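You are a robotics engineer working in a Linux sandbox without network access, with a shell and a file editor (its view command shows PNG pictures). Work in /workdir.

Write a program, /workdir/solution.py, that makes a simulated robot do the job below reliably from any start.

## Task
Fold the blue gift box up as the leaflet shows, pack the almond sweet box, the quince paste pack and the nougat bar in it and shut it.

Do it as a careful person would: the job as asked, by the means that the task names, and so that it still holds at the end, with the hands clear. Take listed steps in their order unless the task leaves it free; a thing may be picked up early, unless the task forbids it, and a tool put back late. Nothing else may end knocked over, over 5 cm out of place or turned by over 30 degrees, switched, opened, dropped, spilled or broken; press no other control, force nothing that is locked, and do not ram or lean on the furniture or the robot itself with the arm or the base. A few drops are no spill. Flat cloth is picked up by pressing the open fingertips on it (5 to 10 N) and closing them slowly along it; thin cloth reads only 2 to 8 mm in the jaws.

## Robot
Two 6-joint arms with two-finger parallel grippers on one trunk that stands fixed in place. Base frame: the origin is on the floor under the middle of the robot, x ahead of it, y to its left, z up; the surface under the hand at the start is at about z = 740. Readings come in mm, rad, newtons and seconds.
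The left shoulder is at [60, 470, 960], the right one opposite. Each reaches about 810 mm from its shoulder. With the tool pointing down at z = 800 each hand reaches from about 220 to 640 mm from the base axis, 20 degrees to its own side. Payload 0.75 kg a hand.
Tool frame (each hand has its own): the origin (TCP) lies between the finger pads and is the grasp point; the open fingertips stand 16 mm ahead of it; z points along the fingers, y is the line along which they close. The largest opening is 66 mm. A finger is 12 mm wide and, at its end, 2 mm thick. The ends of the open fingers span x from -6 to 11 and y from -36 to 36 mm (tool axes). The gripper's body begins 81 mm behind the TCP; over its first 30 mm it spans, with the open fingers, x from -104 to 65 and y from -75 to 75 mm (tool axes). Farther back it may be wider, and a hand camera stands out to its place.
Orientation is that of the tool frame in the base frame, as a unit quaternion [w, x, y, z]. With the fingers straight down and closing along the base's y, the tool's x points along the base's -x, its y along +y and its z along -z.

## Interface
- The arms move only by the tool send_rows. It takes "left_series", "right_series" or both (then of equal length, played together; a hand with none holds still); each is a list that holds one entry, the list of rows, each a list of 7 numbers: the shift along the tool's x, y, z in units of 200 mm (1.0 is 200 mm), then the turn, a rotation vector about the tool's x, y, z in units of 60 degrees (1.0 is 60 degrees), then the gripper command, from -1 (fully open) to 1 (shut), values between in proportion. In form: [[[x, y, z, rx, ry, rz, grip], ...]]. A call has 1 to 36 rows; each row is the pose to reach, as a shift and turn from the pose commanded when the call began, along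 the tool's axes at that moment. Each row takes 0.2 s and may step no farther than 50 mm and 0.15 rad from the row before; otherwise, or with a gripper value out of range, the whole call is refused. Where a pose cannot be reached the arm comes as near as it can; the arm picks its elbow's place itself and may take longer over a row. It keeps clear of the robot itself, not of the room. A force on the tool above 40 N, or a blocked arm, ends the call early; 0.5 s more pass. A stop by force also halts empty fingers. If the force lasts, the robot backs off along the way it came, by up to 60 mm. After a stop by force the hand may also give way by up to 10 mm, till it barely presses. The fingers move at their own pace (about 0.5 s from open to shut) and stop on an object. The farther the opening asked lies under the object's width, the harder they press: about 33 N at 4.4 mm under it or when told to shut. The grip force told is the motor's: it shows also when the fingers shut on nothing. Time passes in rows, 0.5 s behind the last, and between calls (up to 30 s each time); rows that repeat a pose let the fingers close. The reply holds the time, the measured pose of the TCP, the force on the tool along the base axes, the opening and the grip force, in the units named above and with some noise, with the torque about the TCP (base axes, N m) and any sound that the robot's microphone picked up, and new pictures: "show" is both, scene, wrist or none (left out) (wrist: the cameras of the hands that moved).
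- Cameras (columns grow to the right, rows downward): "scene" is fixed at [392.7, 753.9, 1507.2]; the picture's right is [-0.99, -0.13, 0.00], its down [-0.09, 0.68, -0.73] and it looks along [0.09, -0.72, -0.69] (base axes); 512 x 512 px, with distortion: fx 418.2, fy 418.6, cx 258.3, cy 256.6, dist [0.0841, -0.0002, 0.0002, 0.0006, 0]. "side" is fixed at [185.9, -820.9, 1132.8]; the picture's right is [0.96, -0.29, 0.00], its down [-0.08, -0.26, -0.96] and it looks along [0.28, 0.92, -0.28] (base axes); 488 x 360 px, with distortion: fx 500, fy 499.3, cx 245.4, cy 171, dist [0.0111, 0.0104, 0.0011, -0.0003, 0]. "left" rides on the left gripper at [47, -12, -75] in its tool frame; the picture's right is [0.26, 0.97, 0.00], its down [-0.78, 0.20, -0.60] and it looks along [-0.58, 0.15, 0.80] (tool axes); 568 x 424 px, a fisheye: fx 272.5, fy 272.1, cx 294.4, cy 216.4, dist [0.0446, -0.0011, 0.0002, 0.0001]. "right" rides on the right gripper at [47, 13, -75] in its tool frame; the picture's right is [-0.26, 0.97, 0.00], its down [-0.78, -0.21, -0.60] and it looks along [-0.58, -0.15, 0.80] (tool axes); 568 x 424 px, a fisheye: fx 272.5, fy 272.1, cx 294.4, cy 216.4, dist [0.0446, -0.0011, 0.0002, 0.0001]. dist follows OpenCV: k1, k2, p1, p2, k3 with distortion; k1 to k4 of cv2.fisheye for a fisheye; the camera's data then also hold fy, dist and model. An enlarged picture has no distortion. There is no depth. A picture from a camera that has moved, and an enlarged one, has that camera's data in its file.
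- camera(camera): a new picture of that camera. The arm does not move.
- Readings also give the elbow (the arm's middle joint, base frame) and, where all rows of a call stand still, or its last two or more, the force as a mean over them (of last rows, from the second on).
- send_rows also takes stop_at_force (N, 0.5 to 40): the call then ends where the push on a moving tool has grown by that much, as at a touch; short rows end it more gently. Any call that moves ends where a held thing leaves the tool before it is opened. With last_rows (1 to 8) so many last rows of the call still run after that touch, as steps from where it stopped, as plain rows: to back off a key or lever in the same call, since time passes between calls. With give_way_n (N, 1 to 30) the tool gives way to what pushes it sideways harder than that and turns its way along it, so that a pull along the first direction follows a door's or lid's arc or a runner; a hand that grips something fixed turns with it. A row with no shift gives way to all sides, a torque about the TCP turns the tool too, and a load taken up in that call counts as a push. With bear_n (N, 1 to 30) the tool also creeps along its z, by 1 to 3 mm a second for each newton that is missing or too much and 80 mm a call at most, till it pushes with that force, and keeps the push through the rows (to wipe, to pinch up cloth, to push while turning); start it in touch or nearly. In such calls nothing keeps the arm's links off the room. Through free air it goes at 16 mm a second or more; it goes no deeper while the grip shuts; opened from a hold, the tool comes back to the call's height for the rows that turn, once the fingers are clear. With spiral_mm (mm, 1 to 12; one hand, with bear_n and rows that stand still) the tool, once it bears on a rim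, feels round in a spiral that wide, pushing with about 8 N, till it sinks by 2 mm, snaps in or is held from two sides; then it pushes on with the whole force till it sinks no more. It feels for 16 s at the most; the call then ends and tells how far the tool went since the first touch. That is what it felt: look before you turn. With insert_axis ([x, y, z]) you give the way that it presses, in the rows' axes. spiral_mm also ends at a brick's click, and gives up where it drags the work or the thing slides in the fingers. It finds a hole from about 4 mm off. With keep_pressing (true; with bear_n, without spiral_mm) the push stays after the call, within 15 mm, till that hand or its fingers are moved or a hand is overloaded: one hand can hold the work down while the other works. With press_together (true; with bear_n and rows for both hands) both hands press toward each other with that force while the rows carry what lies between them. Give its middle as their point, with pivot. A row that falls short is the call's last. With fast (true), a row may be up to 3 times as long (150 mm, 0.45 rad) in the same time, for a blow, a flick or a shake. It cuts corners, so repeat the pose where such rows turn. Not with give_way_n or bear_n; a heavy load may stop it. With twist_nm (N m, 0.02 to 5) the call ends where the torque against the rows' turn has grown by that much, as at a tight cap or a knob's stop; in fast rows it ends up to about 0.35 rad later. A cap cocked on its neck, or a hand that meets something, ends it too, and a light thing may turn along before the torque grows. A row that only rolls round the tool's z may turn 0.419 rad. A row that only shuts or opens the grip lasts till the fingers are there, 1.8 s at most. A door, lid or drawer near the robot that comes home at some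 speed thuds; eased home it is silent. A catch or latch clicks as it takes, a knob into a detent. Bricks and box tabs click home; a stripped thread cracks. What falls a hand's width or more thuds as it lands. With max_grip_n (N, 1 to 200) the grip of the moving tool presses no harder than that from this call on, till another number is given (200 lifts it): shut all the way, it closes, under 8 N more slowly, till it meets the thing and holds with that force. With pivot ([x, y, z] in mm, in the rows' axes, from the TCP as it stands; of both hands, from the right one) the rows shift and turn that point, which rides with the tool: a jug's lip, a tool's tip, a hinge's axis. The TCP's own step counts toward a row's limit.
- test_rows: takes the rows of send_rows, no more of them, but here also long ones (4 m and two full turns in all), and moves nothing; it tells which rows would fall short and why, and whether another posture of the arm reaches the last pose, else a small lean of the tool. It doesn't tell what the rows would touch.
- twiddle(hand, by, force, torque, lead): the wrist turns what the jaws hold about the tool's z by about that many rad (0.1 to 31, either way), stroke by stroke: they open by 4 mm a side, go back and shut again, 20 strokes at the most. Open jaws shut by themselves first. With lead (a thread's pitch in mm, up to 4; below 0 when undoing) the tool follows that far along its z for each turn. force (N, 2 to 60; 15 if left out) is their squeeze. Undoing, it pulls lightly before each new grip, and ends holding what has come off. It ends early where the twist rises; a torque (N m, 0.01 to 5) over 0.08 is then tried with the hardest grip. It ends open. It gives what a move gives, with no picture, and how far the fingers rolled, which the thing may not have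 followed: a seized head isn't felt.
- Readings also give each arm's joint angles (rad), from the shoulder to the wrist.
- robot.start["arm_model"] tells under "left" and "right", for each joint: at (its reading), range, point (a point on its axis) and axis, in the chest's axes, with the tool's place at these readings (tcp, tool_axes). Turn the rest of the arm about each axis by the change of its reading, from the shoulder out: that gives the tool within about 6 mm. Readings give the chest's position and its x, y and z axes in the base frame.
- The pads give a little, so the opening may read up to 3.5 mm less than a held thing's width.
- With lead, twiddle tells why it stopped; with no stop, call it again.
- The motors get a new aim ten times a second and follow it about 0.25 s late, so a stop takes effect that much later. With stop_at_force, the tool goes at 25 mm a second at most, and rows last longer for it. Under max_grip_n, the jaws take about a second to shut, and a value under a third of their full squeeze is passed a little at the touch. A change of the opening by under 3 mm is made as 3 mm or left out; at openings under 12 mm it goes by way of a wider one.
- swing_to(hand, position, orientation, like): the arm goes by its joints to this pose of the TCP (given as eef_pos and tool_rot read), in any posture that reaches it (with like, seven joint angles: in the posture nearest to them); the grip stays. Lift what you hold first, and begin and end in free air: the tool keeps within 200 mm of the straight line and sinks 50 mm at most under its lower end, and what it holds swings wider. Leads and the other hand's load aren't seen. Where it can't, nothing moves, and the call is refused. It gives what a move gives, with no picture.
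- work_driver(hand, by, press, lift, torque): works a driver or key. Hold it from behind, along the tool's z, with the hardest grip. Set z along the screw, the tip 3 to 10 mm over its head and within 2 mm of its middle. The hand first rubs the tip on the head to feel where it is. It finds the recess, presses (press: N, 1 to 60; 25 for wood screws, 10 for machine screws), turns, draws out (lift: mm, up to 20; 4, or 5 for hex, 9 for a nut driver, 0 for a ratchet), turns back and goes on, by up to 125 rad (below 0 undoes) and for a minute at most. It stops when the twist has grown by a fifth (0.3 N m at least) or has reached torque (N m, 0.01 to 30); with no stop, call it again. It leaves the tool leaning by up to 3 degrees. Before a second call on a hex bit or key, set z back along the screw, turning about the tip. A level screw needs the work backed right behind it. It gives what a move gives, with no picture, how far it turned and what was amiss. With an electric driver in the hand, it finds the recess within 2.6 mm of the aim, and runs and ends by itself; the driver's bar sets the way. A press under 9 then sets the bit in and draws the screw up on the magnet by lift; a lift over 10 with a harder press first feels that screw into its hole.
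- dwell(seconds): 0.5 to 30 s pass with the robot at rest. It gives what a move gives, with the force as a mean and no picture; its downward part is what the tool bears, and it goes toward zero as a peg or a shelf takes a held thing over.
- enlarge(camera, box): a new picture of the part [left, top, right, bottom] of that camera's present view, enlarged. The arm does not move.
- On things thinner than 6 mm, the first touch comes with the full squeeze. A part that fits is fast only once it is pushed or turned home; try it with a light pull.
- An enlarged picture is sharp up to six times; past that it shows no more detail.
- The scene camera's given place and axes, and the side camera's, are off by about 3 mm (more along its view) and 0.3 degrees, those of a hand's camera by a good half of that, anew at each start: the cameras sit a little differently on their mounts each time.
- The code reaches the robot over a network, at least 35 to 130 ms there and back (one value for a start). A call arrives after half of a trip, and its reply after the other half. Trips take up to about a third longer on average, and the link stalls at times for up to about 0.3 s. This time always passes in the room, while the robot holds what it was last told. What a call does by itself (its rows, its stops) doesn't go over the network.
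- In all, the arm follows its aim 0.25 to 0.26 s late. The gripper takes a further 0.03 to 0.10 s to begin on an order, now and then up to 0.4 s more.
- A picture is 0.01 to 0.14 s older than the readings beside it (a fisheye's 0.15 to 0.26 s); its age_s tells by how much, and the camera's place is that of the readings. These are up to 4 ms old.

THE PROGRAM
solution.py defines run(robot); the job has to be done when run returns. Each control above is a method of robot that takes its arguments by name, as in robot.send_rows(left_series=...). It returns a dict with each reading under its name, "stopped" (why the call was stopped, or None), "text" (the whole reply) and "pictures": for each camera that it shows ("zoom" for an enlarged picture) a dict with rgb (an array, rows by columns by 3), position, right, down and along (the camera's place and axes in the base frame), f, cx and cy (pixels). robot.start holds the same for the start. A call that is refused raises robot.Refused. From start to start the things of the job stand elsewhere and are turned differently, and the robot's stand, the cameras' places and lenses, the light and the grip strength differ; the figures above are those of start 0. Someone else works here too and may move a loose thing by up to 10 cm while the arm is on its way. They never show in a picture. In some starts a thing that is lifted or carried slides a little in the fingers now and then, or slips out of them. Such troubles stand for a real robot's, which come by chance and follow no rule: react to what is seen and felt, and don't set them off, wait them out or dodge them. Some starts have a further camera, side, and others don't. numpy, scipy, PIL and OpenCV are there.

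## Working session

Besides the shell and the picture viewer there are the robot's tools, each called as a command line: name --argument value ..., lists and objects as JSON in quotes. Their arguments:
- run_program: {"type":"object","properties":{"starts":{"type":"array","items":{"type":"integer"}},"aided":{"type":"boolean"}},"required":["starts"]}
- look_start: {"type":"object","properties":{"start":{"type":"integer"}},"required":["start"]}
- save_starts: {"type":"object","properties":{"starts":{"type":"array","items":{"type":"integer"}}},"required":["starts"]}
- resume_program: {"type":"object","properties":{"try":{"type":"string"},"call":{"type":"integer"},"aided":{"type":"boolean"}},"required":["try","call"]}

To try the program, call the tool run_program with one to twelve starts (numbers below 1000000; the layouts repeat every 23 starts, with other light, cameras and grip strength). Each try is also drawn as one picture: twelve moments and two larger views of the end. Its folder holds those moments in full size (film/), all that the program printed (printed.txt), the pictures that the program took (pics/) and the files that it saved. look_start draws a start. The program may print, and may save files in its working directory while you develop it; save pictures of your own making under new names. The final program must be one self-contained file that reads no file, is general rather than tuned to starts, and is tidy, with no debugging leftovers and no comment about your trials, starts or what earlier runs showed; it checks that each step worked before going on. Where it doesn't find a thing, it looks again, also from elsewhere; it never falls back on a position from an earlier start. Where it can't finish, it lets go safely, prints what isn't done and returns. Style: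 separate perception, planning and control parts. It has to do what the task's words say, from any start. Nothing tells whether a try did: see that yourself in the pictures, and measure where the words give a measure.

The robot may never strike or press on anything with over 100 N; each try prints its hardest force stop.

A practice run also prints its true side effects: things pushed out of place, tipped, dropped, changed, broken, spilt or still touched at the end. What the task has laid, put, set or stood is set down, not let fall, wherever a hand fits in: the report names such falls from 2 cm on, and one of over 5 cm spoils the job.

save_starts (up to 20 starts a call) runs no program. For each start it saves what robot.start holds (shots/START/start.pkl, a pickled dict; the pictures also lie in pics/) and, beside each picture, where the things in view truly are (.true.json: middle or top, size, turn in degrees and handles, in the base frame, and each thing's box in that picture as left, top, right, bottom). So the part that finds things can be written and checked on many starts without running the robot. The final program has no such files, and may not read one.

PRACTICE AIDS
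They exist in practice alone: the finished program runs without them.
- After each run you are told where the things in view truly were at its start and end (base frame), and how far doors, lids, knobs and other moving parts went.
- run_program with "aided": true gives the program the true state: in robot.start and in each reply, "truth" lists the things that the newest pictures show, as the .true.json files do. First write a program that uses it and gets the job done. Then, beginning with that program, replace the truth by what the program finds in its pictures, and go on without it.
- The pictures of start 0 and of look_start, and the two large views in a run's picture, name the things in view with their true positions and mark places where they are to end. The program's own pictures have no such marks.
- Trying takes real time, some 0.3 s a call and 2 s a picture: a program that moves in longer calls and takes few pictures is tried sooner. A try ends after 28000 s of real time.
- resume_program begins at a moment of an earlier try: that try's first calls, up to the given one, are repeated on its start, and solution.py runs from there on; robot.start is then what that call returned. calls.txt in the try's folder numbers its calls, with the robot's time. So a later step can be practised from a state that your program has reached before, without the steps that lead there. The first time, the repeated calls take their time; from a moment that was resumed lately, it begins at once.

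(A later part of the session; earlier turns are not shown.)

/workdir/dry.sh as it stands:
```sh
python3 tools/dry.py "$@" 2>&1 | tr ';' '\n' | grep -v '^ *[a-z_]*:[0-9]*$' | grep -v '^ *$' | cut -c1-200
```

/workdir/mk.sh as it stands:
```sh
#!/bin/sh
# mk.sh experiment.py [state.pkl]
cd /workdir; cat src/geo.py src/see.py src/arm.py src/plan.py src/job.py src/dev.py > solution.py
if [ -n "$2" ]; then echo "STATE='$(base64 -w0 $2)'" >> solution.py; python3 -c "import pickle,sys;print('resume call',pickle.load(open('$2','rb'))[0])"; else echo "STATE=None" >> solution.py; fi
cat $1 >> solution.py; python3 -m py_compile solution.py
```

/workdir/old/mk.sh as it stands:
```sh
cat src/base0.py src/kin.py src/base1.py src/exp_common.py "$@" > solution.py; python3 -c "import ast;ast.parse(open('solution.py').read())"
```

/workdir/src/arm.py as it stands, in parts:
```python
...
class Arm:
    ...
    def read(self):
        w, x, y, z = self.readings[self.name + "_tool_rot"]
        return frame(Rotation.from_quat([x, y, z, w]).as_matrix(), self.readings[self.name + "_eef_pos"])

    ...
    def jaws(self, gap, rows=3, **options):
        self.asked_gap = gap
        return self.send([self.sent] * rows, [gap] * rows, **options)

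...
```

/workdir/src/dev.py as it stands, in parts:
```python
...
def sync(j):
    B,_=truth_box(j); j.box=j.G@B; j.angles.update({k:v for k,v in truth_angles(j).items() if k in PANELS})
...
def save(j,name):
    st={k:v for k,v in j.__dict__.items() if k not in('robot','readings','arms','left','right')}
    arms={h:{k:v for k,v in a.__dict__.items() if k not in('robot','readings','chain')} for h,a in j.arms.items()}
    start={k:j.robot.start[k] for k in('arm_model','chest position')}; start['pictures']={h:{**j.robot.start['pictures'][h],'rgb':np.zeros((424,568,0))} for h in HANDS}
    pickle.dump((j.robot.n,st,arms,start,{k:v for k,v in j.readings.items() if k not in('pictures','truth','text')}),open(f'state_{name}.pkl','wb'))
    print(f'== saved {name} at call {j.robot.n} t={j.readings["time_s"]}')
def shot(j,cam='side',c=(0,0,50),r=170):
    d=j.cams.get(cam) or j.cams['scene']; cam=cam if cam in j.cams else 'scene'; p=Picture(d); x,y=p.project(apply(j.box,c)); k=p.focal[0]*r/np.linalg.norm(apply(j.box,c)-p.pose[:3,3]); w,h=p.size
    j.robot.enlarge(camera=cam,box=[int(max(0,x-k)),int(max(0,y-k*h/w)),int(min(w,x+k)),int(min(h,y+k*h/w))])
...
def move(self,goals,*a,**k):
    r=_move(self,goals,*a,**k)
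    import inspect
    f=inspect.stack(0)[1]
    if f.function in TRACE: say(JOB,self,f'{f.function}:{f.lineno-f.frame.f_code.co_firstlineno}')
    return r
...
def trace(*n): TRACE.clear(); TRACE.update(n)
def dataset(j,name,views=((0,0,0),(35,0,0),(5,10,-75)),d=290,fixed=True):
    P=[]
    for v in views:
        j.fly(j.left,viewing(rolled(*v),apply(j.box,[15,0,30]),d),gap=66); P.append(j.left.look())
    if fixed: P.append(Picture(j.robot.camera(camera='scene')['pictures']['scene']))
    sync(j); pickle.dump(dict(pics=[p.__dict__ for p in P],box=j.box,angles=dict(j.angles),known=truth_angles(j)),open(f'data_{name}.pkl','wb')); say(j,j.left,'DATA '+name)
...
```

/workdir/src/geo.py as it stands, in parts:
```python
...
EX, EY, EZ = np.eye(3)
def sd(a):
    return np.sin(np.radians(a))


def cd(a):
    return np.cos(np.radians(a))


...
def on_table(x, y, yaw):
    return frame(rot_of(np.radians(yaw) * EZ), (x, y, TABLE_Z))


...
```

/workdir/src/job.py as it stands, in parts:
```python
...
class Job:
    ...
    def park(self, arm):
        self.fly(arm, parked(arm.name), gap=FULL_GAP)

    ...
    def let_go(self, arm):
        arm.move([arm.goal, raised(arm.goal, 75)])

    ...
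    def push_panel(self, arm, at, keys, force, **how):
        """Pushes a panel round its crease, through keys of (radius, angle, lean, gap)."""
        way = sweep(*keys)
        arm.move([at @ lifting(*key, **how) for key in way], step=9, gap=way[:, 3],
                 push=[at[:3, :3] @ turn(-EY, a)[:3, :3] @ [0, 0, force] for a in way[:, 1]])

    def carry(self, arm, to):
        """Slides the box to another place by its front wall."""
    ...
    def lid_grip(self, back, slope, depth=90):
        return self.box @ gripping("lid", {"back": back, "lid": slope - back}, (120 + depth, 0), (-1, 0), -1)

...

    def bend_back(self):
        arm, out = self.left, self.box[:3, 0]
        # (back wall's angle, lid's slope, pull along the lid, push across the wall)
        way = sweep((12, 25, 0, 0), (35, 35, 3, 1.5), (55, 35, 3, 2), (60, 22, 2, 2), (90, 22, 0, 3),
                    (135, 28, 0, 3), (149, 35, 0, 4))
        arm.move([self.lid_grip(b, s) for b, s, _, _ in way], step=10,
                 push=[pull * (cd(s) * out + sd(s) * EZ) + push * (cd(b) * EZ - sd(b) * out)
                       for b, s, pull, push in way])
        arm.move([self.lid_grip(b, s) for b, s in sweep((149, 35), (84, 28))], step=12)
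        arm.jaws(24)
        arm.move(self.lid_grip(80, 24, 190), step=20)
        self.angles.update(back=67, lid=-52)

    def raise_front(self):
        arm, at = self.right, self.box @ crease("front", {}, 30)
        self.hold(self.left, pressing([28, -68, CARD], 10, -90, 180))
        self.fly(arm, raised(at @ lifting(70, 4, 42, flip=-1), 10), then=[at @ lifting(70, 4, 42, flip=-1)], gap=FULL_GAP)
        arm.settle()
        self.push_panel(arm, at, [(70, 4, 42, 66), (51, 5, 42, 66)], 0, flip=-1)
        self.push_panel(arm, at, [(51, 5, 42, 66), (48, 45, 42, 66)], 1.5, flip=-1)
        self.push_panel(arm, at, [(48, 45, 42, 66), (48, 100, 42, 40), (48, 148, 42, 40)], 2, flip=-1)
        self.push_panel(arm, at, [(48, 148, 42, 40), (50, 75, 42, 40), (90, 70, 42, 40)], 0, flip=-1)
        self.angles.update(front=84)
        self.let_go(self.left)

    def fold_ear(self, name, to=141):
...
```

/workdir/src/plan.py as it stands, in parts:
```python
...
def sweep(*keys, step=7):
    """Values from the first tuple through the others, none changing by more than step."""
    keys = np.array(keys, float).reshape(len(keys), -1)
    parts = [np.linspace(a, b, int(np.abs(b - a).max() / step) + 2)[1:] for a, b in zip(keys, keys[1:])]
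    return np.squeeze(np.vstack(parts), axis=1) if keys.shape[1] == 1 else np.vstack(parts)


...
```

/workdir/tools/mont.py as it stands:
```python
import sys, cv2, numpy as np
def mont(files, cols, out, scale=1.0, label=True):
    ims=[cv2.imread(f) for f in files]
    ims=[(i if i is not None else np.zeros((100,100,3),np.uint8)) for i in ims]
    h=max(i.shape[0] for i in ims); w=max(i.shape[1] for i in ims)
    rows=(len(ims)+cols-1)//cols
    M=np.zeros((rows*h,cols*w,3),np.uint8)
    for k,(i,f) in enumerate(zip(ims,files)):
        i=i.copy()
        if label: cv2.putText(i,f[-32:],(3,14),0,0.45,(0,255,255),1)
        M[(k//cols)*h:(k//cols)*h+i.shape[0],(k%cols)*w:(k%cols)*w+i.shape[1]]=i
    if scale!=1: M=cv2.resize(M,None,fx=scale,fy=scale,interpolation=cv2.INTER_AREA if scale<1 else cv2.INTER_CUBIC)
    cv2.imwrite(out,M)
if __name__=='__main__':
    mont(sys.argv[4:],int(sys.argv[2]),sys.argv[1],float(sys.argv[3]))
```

resume_program --try "017_start0" --call 47 --aided true

```text
start 0: the program ran to its end; ended at 273 s after 88 calls; force stops 0; side effects: none; picture: runs/033_start0/film.png
truly, at the start (base frame, mm): blue gift box middle [377.0, 130.0, 741.0], turned -90.0 degrees; almond sweet box middle [588.0, -241.0, 761.0], turned -126.0 degrees; blue gift box inside top [381.0, 130.0, 743.0], turned -90.0 degrees; quince paste pack middle [520.0, -186.0, 761.0], turned -135.0 degrees; nougat bar middle [457.0, -137.0, 762.0], turned -125.0 degrees; blue gift box front wall middle [289.0, 129.0, 741.0], turned to 0.0 degrees (shut 90.0, open 0.0); blue gift box left front ear middle [289.0, 239.0, 741.0], turned to -0.0 degrees (shut 90.0, open 0.0); blue gift box left outer wall middle [376.0, 250.0, 741.0], turned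 to -0.0 degrees (shut 90.0, open 0.0); blue gift box right front ear middle [291.0, 19.0, 741.0], turned to -0.0 degrees (shut 90.0, open 0.0); blue gift box back wall middle [465.0, 131.0, 741.0], turned to -0.0 degrees (shut 90.0, open 0.0); blue gift box right outer wall middle [378.0, 10.0, 741.0], turned to -0.0 degrees (shut 90.0, open 0.0); blue gift box left wall top middle [375.0, 285.0, 741.0], turned to 0.0 degrees (shut 90.0, open 0.0); blue gift box left back ear middle [462.0, 241.0, 741.0], turned to 0.0 degrees (shut 90.0, open 0.0); blue gift box right wall top middle [378.0, -25.0, 741.0], turned to 0.0 degrees (shut 90.0, open 0.0); blue gift box right back ear middle [464.0, 21.0, 741.0], turned to 0.0 degrees (shut 90.0, open 0.0); blue gift box left inner wall middle [375.0, 319.0, 741.0], turned to 0.0 degrees (shut 90.0, open 0.0)
truly, at the end (base frame, mm): blue gift box middle [337.0, 159.0, 741.0], turned -6.0 degrees; almond sweet box middle [588.0, -241.0, 761.0], turned -126.0 degrees; blue gift box inside top [337.0, 163.0, 743.0], turned -6.0 degrees; quince paste pack middle [520.0, -186.0, 761.0], turned -135.0 degrees; nougat bar middle [457.0, -137.0, 762.0], turned -125.0 degrees; blue gift box lid middle [352.0, 298.0, 810.0], turned to -48.4 degrees (shut 90.0, open 0.0); blue gift box tuck flap middle [361.0, 376.0, 834.0], turned to 11.5 degrees (shut 90.0, open 0.0); blue gift box left lid wing middle [253.0, 309.0, 810.0], turned to 0.1 degrees (shut 90.0, open 0.0); blue gift box back wall middle [345.0, 230.0, 769.0], turned to 61.8 degrees (shut 90.0, open 0.0); blue gift box right lid wing middle [452.0, 288.0, 810.0], turned to 0.1 degrees (shut 90.0, open 0.0); blue gift box left back ear middle [236.0, 243.0, 767.0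], turned to -3.6 degrees (shut 90.0, open 0.0); blue gift box right back ear middle [454.0, 219.0, 767.0], turned to -3.7 degrees (shut 90.0, open 0.0); blue gift box front wall middle [330.0, 94.0, 771.0], turned to 72.7 degrees (shut 90.0, open 0.0); blue gift box left outer wall middle [218.0, 172.0, 742.0], turned to 0.4 degrees (shut 90.0, open 0.0); blue gift box left front ear middle [220.0, 104.0, 770.0], turned to -5.9 degrees (shut 90.0, open 0.0); blue gift box right outer wall middle [456.0, 146.0, 742.0], turned to 0.1 degrees (shut 90.0, open 0.0)
truly, parts that move: blue gift box front wall turns from 90 (shut) to 0 (open) degrees: 0 at the start, 0 to 143.4 on the way, 72.7 at the end; blue gift box left front ear turns from 90 (shut) to 0 (open) degrees: -0 at the start, -15.9 to 0.1 on the way, -5.9 at the end; blue gift box left outer wall turns from 90 (shut) to 0 (open) degrees: -0 at the start, -0.2 to 0.4 on the way, 0.4 at the end; blue gift box right front ear turns from 90 (shut) to 0 (open) degrees: -0 at the start, -15.9 to -0 on the way, -5.9 at the end; blue gift box back wall turns from 90 (shut) to 0 (open) degrees: -0 at the start, -0.1 to 142.4 on the way, 61.8 at the end; blue gift box right outer wall turns from 90 (shut) to 0 (open) degrees: -0 at the start, -0.1 to 0.3 on the way, 0.1 at the end; blue gift box left wall top turns from 90 (shut) to 0 (open) degrees: 0 at the start, -1.6 to 1.1 on the way, -0.5 at the end; blue gift box left back ear turns from 90 (shut) to 0 (open) degrees: 0 at the start, -3.7 to 0.5 on the way, -3.6 at the end
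70 pry:21 l [   1.2 -189.4   15.9] F [-2  4  9] g65 dB [-2 -1  1]  RI=23
== saved flaps at call 72 t=128.8
#80 pry:13 l [-88.1  28.8   1.9] F [-1  0 31] g66 dB [0 0 0]  LI=22
   tips [-1.3  1.3  1.8] [64.6  1.1 -1. ]
#81 pry:16 l [-88.1  28.8   1.8] F [-2  0 28] g65 dB [0 0 0]  LI=22
#82 pry:18 l [-86.2  29.1  11.6] F [-5 -4 19] g63 dB [0 0 0]  front=18 LI=22
#83 pry:19 l [-74.9  28.5  28.5] F [-1 -3 28] g62 dB [0 0 0]  front=55 LI=22
#84 pry:20 l [-86.4  27.1  15.4] F [ 5  3 22] g60 dB [0 0 0]  front=24 LI=22
#85 pry:21 l [-89.3  27.5  16.7] F [ 3  1 11] g66 dB [0 0 0]  front=20 LI=22
#90 pry:13 l [259.1  -4.4   1.3] F [-1  1 22] g61 dB [0 0 0]  
   tips [-1.5 -4.5  1.2] [59.8 -4.4 -1.6]
#91 pry:16 l [258.6  -4.2   1.5] F [ 3 -1 12] g58 dB [ 2 -1  0]  
#92 pry:18 l [258.   -4.6  10.5] F [ 3  0 22] g57 dB [ 2 -1  0]  tuck=18
#93 pry:19 l [246.5  -4.9  26. ] F [ 3  3 28] g55 dB [ 2 -1  0]  tuck=56
#94 pry:20 l [257.9  -4.1  14.3] F [-1 -5 12] g54 dB [ 1 -1  0]  tuck=25
#95 pry:21 l [262.3  -3.8  16. ] F [ 0 -3  3] g65 dB [0 0 0]  tuck=23
== saved pried at call 96 t=178.4
#102 take_lid:10 l [252.2   0.1  23.6] F [ 2 -3 -3] g56 dB [ 4 -1  0]  front=20 tuck=23
#103 take_lid:11 l [227.5  -1.8 102.5] F [ 1 -3 -4] g56 dB [ 4 -1  0]  back=13 front=20 lid=10 tuck=27
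#104 take_lid:12 l [191.5  -5.2  77.8] F [0 3 2] g56 dB [ 4 -1  0]  back=14 front=20 lid=10 tuck=25
#105 take_lid:13 l [201.5  -5.4  53.7] F [1 3 4] g2 dB [ 4 -2  0]  back=15 front=20 lid=9 tuck=9
== saved grip at call 105 t=201.6
#106 bend_back:5 l [83.3 -5.6 89.2] F [10  4  7] g2 dB [ 4 -1  0]  back=142 front=20 lid=-108 RBE=-14 tuck=8
#107 bend_back:8 l [144.4  -4.4 106.6] F [-2  2  1] g2 dB [ 4 -1  0]  back=84 front=20 lid=-55 RBE=-4 tuck=7
#109 bend_back:10 l [238.   -2.3 140.1] F [-2  4  1] g24 dB [ 4 -1  0]  back=63 front=20 LBE=-4 lid=-48 RBE=-4 tuck=12
== saved back at call 111 t=222.2
#119 push_panel:3 r [-84.8  26.5  25.6] F [-6  2  3] g66 dB [0 0 0]  back=62 front=20 lid=-48 RBE=-4 RI=23
#120 push_panel:3 r [-69.7  26.4  53.1] F [-5  1 -3] g66 dB [0 0 0]  back=62 front=41 lid=-48 RBE=-4 RI=23
#121 push_panel:3 r [-6.3 22.8 42.5] F [-23   5  14] g40 dB [ 2  0 -1]  back=62 front=143 LBE=-4 LFE=-16 RBE=-4 RFE=-16 RI=23
#122 push_panel:3 r [-74.5  27.4  96. ] F [ 7 -2 -4] g39 dB [ 2  0 -1]  back=62 front=73 LFE=-6 lid=-48 RBE=-4 RFE=-6 RI=23
#135 DATA front l [ 78.5   6.7 207.9] F [ 3  5 -1] g66 dB [0 0 0]  back=62 front=73 LBE=-4 LFE=-6 lid=-48 RBE=-4 tuck=12
== saved front at call 135 t=273.0
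```

```bash
cd /workdir
python3 - <<'E'
s=open('src/job.py').read()
a=s.index("    def bend_back"); b=s.index("    def raise_front")
s=s[:a]+'''    def bend_back(self):
        arm, out = self.left, self.box[:3, 0]
        # (back wall's angle, lid's slope, pull along the lid, push across the wall)
        for way in (sweep((12, 25, 0, 0), (35, 35, 3, 1.5), (55, 35, 3, 2), (60, 22, 2, 2), (90, 22, 0, 3), (135, 30, 0, 3)),
                    sweep((135, 30, 0, 3), (152, 40, 0, 9)), sweep((152, 40, 0, 9), (164, 48, 0, 16))):
            arm.move([self.lid_grip(b, s) for b, s, _, _ in way], step=10,
                     push=[pull * (cd(s) * out + sd(s) * EZ) + push * (cd(b) * EZ - sd(b) * out)
                           for b, s, pull, push in way])
        arm.move([self.lid_grip(b, s) for b, s in sweep((160, 48), (88, 35))], step=12)
        arm.jaws(24)
        arm.move(self.lid_grip(80, 27, 190), step=20)
        self.angles.update(back=75, lid=-50)

'''+s[b:]
s=s.replace('''(48, 148, 42, 40)], 2, flip=-1)
''','''(48, 138, 42, 40)], 2, flip=-1)
        self.push_panel(arm, at, [(48, 138, 42, 40), (48, 152, 42, 40)], 9, flip=-1)
        self.push_panel(arm, at, [(48, 152, 42, 40), (48, 164, 42, 40)], 16, flip=-1)
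''').replace("[(48, 148, 42, 40), (50, 75","[(48, 160, 42, 40), (50, 75")
open('src/job.py','w').write(s)
E
cat > x/e13.py <<'E'
def experiment(j):
    L,R=j.left,j.right
    trace('bend_back','push_panel','fold_ear','carry')
    j.bend_back(); j.let_go(R); j.park(R); sync(j)
    j.raise_front(); j.park(R); sync(j); save(j,'front')
    j.carry(L,on_table(380,255,-10)); dataset(j,'carried',views=((0,0,0),(35,0,0))); save(j,'carried')
    for n in('left front ear','left back ear','right back ear','right front ear'):
        j.fold_ear(n); sync(j)
    dataset(j,'ears'); shot(j); save(j,'ears')
E
sh mk.sh x/e13.py runs/033_start0/state_grip.pkl;  BOARD=-60 sh dry.sh
```

```text
resume call 105
    DRY ['bend_back:5', 'experiment:3'] left f-/other hous 23
    DRY ['fly:6', 'hold:3'] left hous/box 6
   DRY ['hold:4', 'raise_front:2'] left hous/box 8
   DRY ['fly:6', 'raise_front:3'] right rail/board 6
   DRY ['settle:3', 'raise_front:4'] right rail/board 5
    DRY ['push_panel:3', 'raise_front:7'] right f+/other rail 20
    DRY ['push_panel:3', 'raise_front:8'] right f+/other rail 16
    DRY ['push_panel:3', 'raise_front:9'] right f+/other rail 15 | right hous/other cam 19 | right rail/other rail 23
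    DRY ['push_panel:3', 'raise_front:10'] right f+/other rail 14
    DRY ['let_go:1', 'raise_front:12'] left hous/box 4
== saved front at call 128 t=58.10000000000023
   DRY ['carry:5', 'experiment:5'] left cam/box 1
 DATA carried
 == saved carried at call 141 t=78.50000000000045
 DATA ears
 == saved ears at call 178 t=154.19999999999982
time 154.19999999999982
```

resume_program --try "033_start0" --call 105 --aided true

```text
start 0: the program ran to its end; ended at 378 s after 72 calls; force stops 2, the hardest at 42 N; side effects: none; picture: runs/034_start0/film.png
truly, at the start (base frame, mm): blue gift box middle [377.0, 130.0, 741.0], turned -90.0 degrees; almond sweet box middle [588.0, -241.0, 761.0], turned -126.0 degrees; blue gift box inside top [381.0, 130.0, 743.0], turned -90.0 degrees; quince paste pack middle [520.0, -186.0, 761.0], turned -135.0 degrees; nougat bar middle [457.0, -137.0, 762.0], turned -125.0 degrees; blue gift box front wall middle [289.0, 129.0, 741.0], turned to 0.0 degrees (shut 90.0, open 0.0); blue gift box left front ear middle [289.0, 239.0, 741.0], turned to -0.0 degrees (shut 90.0, open 0.0); blue gift box left outer wall middle [376.0, 250.0, 741.0], turned to -0.0 degrees (shut 90.0, open 0.0); blue gift box right front ear middle [291.0, 19.0, 741.0], turned to -0.0 degrees (shut 90.0, open 0.0); blue gift box back wall middle [465.0, 131.0, 741.0], turned to -0.0 degrees (shut 90.0, open 0.0); blue gift box right outer wall middle [378.0, 10.0, 741.0], turned to -0.0 degrees (shut 90.0, open 0.0); blue gift box left wall top middle [375.0, 285.0, 741.0], turned to 0.0 degrees (shut 90.0, open 0.0); blue gift box left back ear middle [462.0, 241.0, 741.0], turned to 0.0 degrees (shut 90.0, open 0.0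); blue gift box right wall top middle [378.0, -25.0, 741.0], turned to 0.0 degrees (shut 90.0, open 0.0); blue gift box right back ear middle [464.0, 21.0, 741.0], turned to 0.0 degrees (shut 90.0, open 0.0); blue gift box left inner wall middle [375.0, 319.0, 741.0], turned to 0.0 degrees (shut 90.0, open 0.0)
truly, at the end (base frame, mm): blue gift box middle [307.0, 313.0, 744.0], turned -68.0 degrees; almond sweet box middle [588.0, -241.0, 761.0], turned -126.0 degrees; blue gift box inside top [311.0, 315.0, 745.0], turned -68.0 degrees; quince paste pack middle [520.0, -186.0, 761.0], turned -135.0 degrees; nougat bar middle [457.0, -137.0, 762.0], turned -125.0 degrees; blue gift box left lid wing middle [399.0, 459.0, 807.0], turned to -0.8 degrees (shut 90.0, open 0.0); blue gift box lid middle [437.0, 366.0, 806.0], turned to -53.9 degrees (shut 90.0, open 0.0); blue gift box left back ear middle [334.0, 443.0, 768.0], turned to -8.8 degrees (shut 90.0, open 0.0); blue gift box back wall middle [373.0, 340.0, 770.0], turned to 63.0 degrees (shut 90.0, open 0.0); blue gift box left front ear middle [228.0, 383.0, 782.0], turned to 66.5 degrees (shut 90.0, open 0.0); blue gift box front wall middle [244.0, 287.0, 773.0], turned to 66.6 degrees (shut 90.0, open 0.0); blue gift box tuck flap middle [511.0, 396.0, 825.0], turned to 15.0 degrees (shut 90.0, open 0.0); blue gift box left outer wall middle [261.0, 424.0, 744.0], turned to -2.4 degrees (shut 90.0, open 0.0); blue gift box right lid wing middle [476.0, 274.0, 805.0], turned to 0.1 degrees (shut 90.0, open 0.0); blue gift box left wall top middle [248.0, 456.0, 743.0], turned to 1.1 degrees (shut 90.0, open 0.0); blue gift box left inner wall middle [236.0, 486.0, 755.0], turned to 25.2 degrees (shut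 90.0, open 0.0)
truly, parts that move: blue gift box front wall turns from 90 (shut) to 0 (open) degrees: 0 at the start, 0 to 159.2 on the way, 66.6 at the end; blue gift box left front ear turns from 90 (shut) to 0 (open) degrees: -0 at the start, -74.3 to 128.4 on the way, 66.5 at the end; blue gift box left outer wall turns from 90 (shut) to 0 (open) degrees: -0 at the start, -2.4 to 0.8 on the way, -2.4 at the end; blue gift box right front ear turns from 90 (shut) to 0 (open) degrees: -0 at the start, -74.3 to -0 on the way, -18.9 at the end; blue gift box back wall turns from 90 (shut) to 0 (open) degrees: -0 at the start, -0.1 to 147.6 on the way, 63 at the end; blue gift box right outer wall turns from 90 (shut) to 0 (open) degrees: -0 at the start, -0.5 to 5.1 on the way, 0.6 at the end; blue gift box left wall top turns from 90 (shut) to 0 (open) degrees: 0 at the start, -1.6 to 1.1 on the way, 1.1 at the end; blue gift box left back ear turns from 90 (shut) to 0 (open) degrees: 0 at the start, -12.4 to 0.5 on the way, -8.8 at the end
  0 -2]  back=69 front=159 LBE=-12 LFE=-74 RBE=-12 RFE=-74 RI=23
#126 push_panel:3 r [-73.8  28.9 100. ] F [ 8 -4 -4] g40 dB [ 5  0 -2]  back=68 front=85 LFE=-37 lid=-52 RBE=-12 RFE=-37 RI=23
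== saved front at call 128 t=262.9
#132 carry:5 l [121.   23.6  43. ] F [-5 -2  3] g2 dB [ 86 -36 -92]  back=66 front=85 LBE=-12 LFE=-37 LI=22 lid=-53 RBE=-12 RFE=-37
#141 DATA carried l [-57.   81.  184.1] F [ 5  0 -1] g66 dB [0 0 0]  back=66 front=84 LBE=-12 LFE=-37 LI=22 lid=-53 RFE=-37
== saved carried at call 141 t=287.2
#143 fold_ear:11 l [-82.7 118.1  39.7] F [ 0 -1  2] g2 dB [ 1  2 -1]  back=66 front=85 LBE=-11 LFE=-38 LI=22 lid=-54 RFE=-37
#145 fold_ear:12 l [-33.   54.6  43.6] F [4 0 0] g2 dB [-17 -12 -13]  back=65 front=87 LBE=-10 LFE=128 LI=22 lid=-54 RFE=-37
#146 fold_ear:13 l [-19.2  82.   44.1] F [2 0 6] g2 dB [-18 -14 -13]  back=64 front=87 LBE=-10 LFE=77 LI=22 lid=-54 RFE=-37
#150 fold_ear:11 l [ 65.8 120.5  39.9] F [ 7 -1 -4] g0 dB [ -6 -11   2] t31 back=63 front=85 LBE=-7 LFE=67 LI=22 lid=-50 RBE=-7 tuck=14
#151 fold_ear:12 l [38.4 56.7 43.3] F [-6  1  1] g0 dB [ -6 -11   2] t31 back=63 front=85 LBE=-7 LFE=67 LI=22 lid=-50 RBE=-7
#152 fold_ear:13 l [23.3 86.4 44. ] F [ 6  0 -2] g0 dB [ -6 -11   2] t31 back=63 front=85 LBE=-7 LFE=67 LI=22 lid=-50 RBE=-7
#156 fold_ear:11 l [  64.9 -119.    42.4] F [ 7 -4 -3] g0 dB [-17  11  -2] t30 back=62 front=85 lid=-50 RBE=-6 RFE=-37 RI=23 tuck=15
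#157 fold_ear:12 l [ 38.  -56.4  42. ] F [-5  1  1] g0 dB [-17  11  -2] t30 back=62 front=85 LBE=-6 LFE=67 lid=-50 RBE=-6 RFE=-37 RI=23
#158 fold_ear:13 l [ 24.1 -85.4  43.9] F [-5  3  1] g0 dB [-17  11  -2] t30 back=62 front=85 LBE=-6 LFE=67 lid=-50 RBE=-6 RFE=-37 RI=23
   ! 161 left hand out of reach, approached as far as the arm can: row 30 (row 30: the arm would meet the robot's body; short by 15.0 mm and 0.0 rad)
#162 fold_ear:11 l [ -82.9 -119.4   49.1] F [-7  3 15] g2 dB [-7 -2  1] t5 back=63 front=88 LFE=67 lid=-52 RBE=-8 RFE=-36 RI=23 RO=5
   stop 163 stopped in row 21 (left hand): the held thing left the tool; the commanded pose is now the
#163 fold_ear:12 l [-19.4 -85.8  42.4] F [-1  0  1] g0 dB [-53  54  46] t1 back=63 front=58 LFE=66 LO=-2 lid=-54 RBE=-9 RFE=-11 RI=23
#164 fold_ear:13 l [-18.9 -85.1  44.3] F [-4  2  2] g0 dB [-55  54  46] t1 back=63 front=67 LFE=66 LO=-2 lid=-54 RBE=-9 RFE=-17 RI=23
#176 DATA ears l [ 41.8  60.4 206.4] F [-2  1  0] g66 dB [0 0 0] t1 back=63 front=67 LBE=-9 LFE=66 LI=25 LO=-2 lid=-54 tuck=15
== saved ears at call 177 t=377.2
```

```bash
cd /workdir; head -22 runs/034_start0/printed.txt | cut -c1-230; ls runs/034_start0/film runs/034_start0/pics | tr '\n' ' '; python3 tools/mont.py view/a.png 3 1 $(ls runs/034_start0/pics/*left.png | head -2) $(ls runs/034_start0/pics/*scene.png | head -1) runs/034_start0/film/*0[7-9]*.png
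```

```text
#106 bend_back:5 l [93.2 -5.5 92.6] F [ 4 -5 -1] g2 dB [ 4 -1  0]  back=133 front=20 lid=-102 tuck=6
#107 bend_back:5 l [77.3 -5.7 92. ] F [12  5 12] g2 dB [ 4 -1  0]  back=145 front=20 lid=-107 RBE=-20 tuck=9
   stop 108 stopped in row 2 (left hand): the force on the tool passed its limit at 42 N (the readings
#108 bend_back:5 l [72.8 -6.9 92.6] F [3 1 8] g3 dB [ 3 -2  0]  back=148 front=20 lid=-106 RBE=-30 tuck=11
#109 bend_back:8 l [132.1  -2.9 114.2] F [ 0 -2  3] g2 dB [ 2  2 -1]  back=88 front=20 lid=-54 RBE=-12 tuck=8
#111 bend_back:10 l [237.4  -2.3 147. ] F [-2  3  2] g24 dB [10  2  0]  back=71 front=20 LBE=-12 lid=-51 RBE=-12 tuck=11
#121 push_panel:3 r [-83.9  26.7  26.9] F [-6  2  2] g66 dB [0 0 0]  back=71 front=20 lid=-51 RBE=-12 RI=23
#122 push_panel:3 r [-68.3  26.7  55.4] F [-6  1 -2] g66 dB [0 0 0]  back=71 front=44 lid=-51 RBE=-12 RI=23
#123 push_panel:3 r [-9.2 25.9 47. ] F [-17   5   8] g40 dB [ 0  0 -1]  back=71 front=138 LBE=-12 LFE=-5 RBE=-12 RFE=-5 RI=23
#124 push_panel:3 r [-1.1 25.8 40.2] F [-22   4  20] g40 dB [ 2  0 -1]  back=70 front=149 LBE=-12 LFE=-33 RBE=-12 RFE=-33 RI=23
   stop 125 stopped in row 3 (right hand): the force on the tool passed its limit at 40 N (the reading
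#125 push_panel:3 r [ 3.4 25.5 33.8] F [-6  1  6] g39 dB [ 4  0 -2]  back=69 front=159 LBE=-12 LFE=-74 RBE=-12 RFE=-74 RI=23
#126 push_panel:3 r [-73.8  28.9 100. ] F [ 8 -4 -4] g40 dB [ 5  0 -2]  back=68 front=85 LFE=-37 lid=-52 RBE=-12 RFE=-37 RI=23
== saved front at call 128 t=262.9
#132 carry:5 l [121.   23.6  43. ] F [-5 -2  3] g2 dB [ 86 -36 -92]  back=66 front=85 LBE=-12 LFE=-37 LI=22 lid=-53 RBE=-12 RFE=-37
#141 DATA carried l [-57.   81.  184.1] F [ 5  0 -1] g66 dB [0 0 0]  back=66 front=84 LBE=-12 LFE=-37 LI=22 lid=-53 RFE=-37
== saved carried at call 141 t=287.2
#143 fold_ear:11 l [-82.7 118.1  39.7] F [ 0 -1  2] g2 dB [ 1  2 -1]  back=66 front=85 LBE=-11 LFE=-38 LI=22 lid=-54 RFE=-37
#145 fold_ear:12 l [-33.   54.6  43.6] F [4 0 0] g2 dB [-17 -12 -13]  back=65 front=87 LBE=-10 LFE=128 LI=22 lid=-54 RFE=-37
#146 fold_ear:13 l [-19.2  82.   44.1] F [2 0 6] g2 dB [-18 -14 -13]  back=64 front=87 LBE=-10 LFE=77 LI=22 lid=-54 RFE=-37
#150 fold_ear:11 l [ 65.8 120.5  39.9] F [ 7 -1 -4] g0 dB [ -6 -11   2] t31 back=63 front=85 LBE=-7 LFE=67 LI=22 lid=-50 RBE=-7 tuck=14
#151 fold_ear:12 l [38.4 56.7 43.3] F [-6  1  1] g0 dB [ -6 -11   2] t31 back=63 front=85 LBE=-7 LFE=67 LI=22 lid=-50 RBE=-7
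runs/034_start0/film: 00_74s.png 01_96s.png 02_107s.png 03_127s.png 04_153s.png 05_170s.png 06_208s.png 07_232s.png 08_274s.png 09_321s.png 10_358s.png 11_378s.png  runs/034_start0/pics: 173_left.json 173_left.png 176_left.json 176_left.png 177_scene.json 177_scene.png 209_left.json 209_left.png 212_left.json 212_left.png 216_left.json 216_left.png 217_scene.json 217_scene.png 218_zoom.json 218_zoom.png 
```

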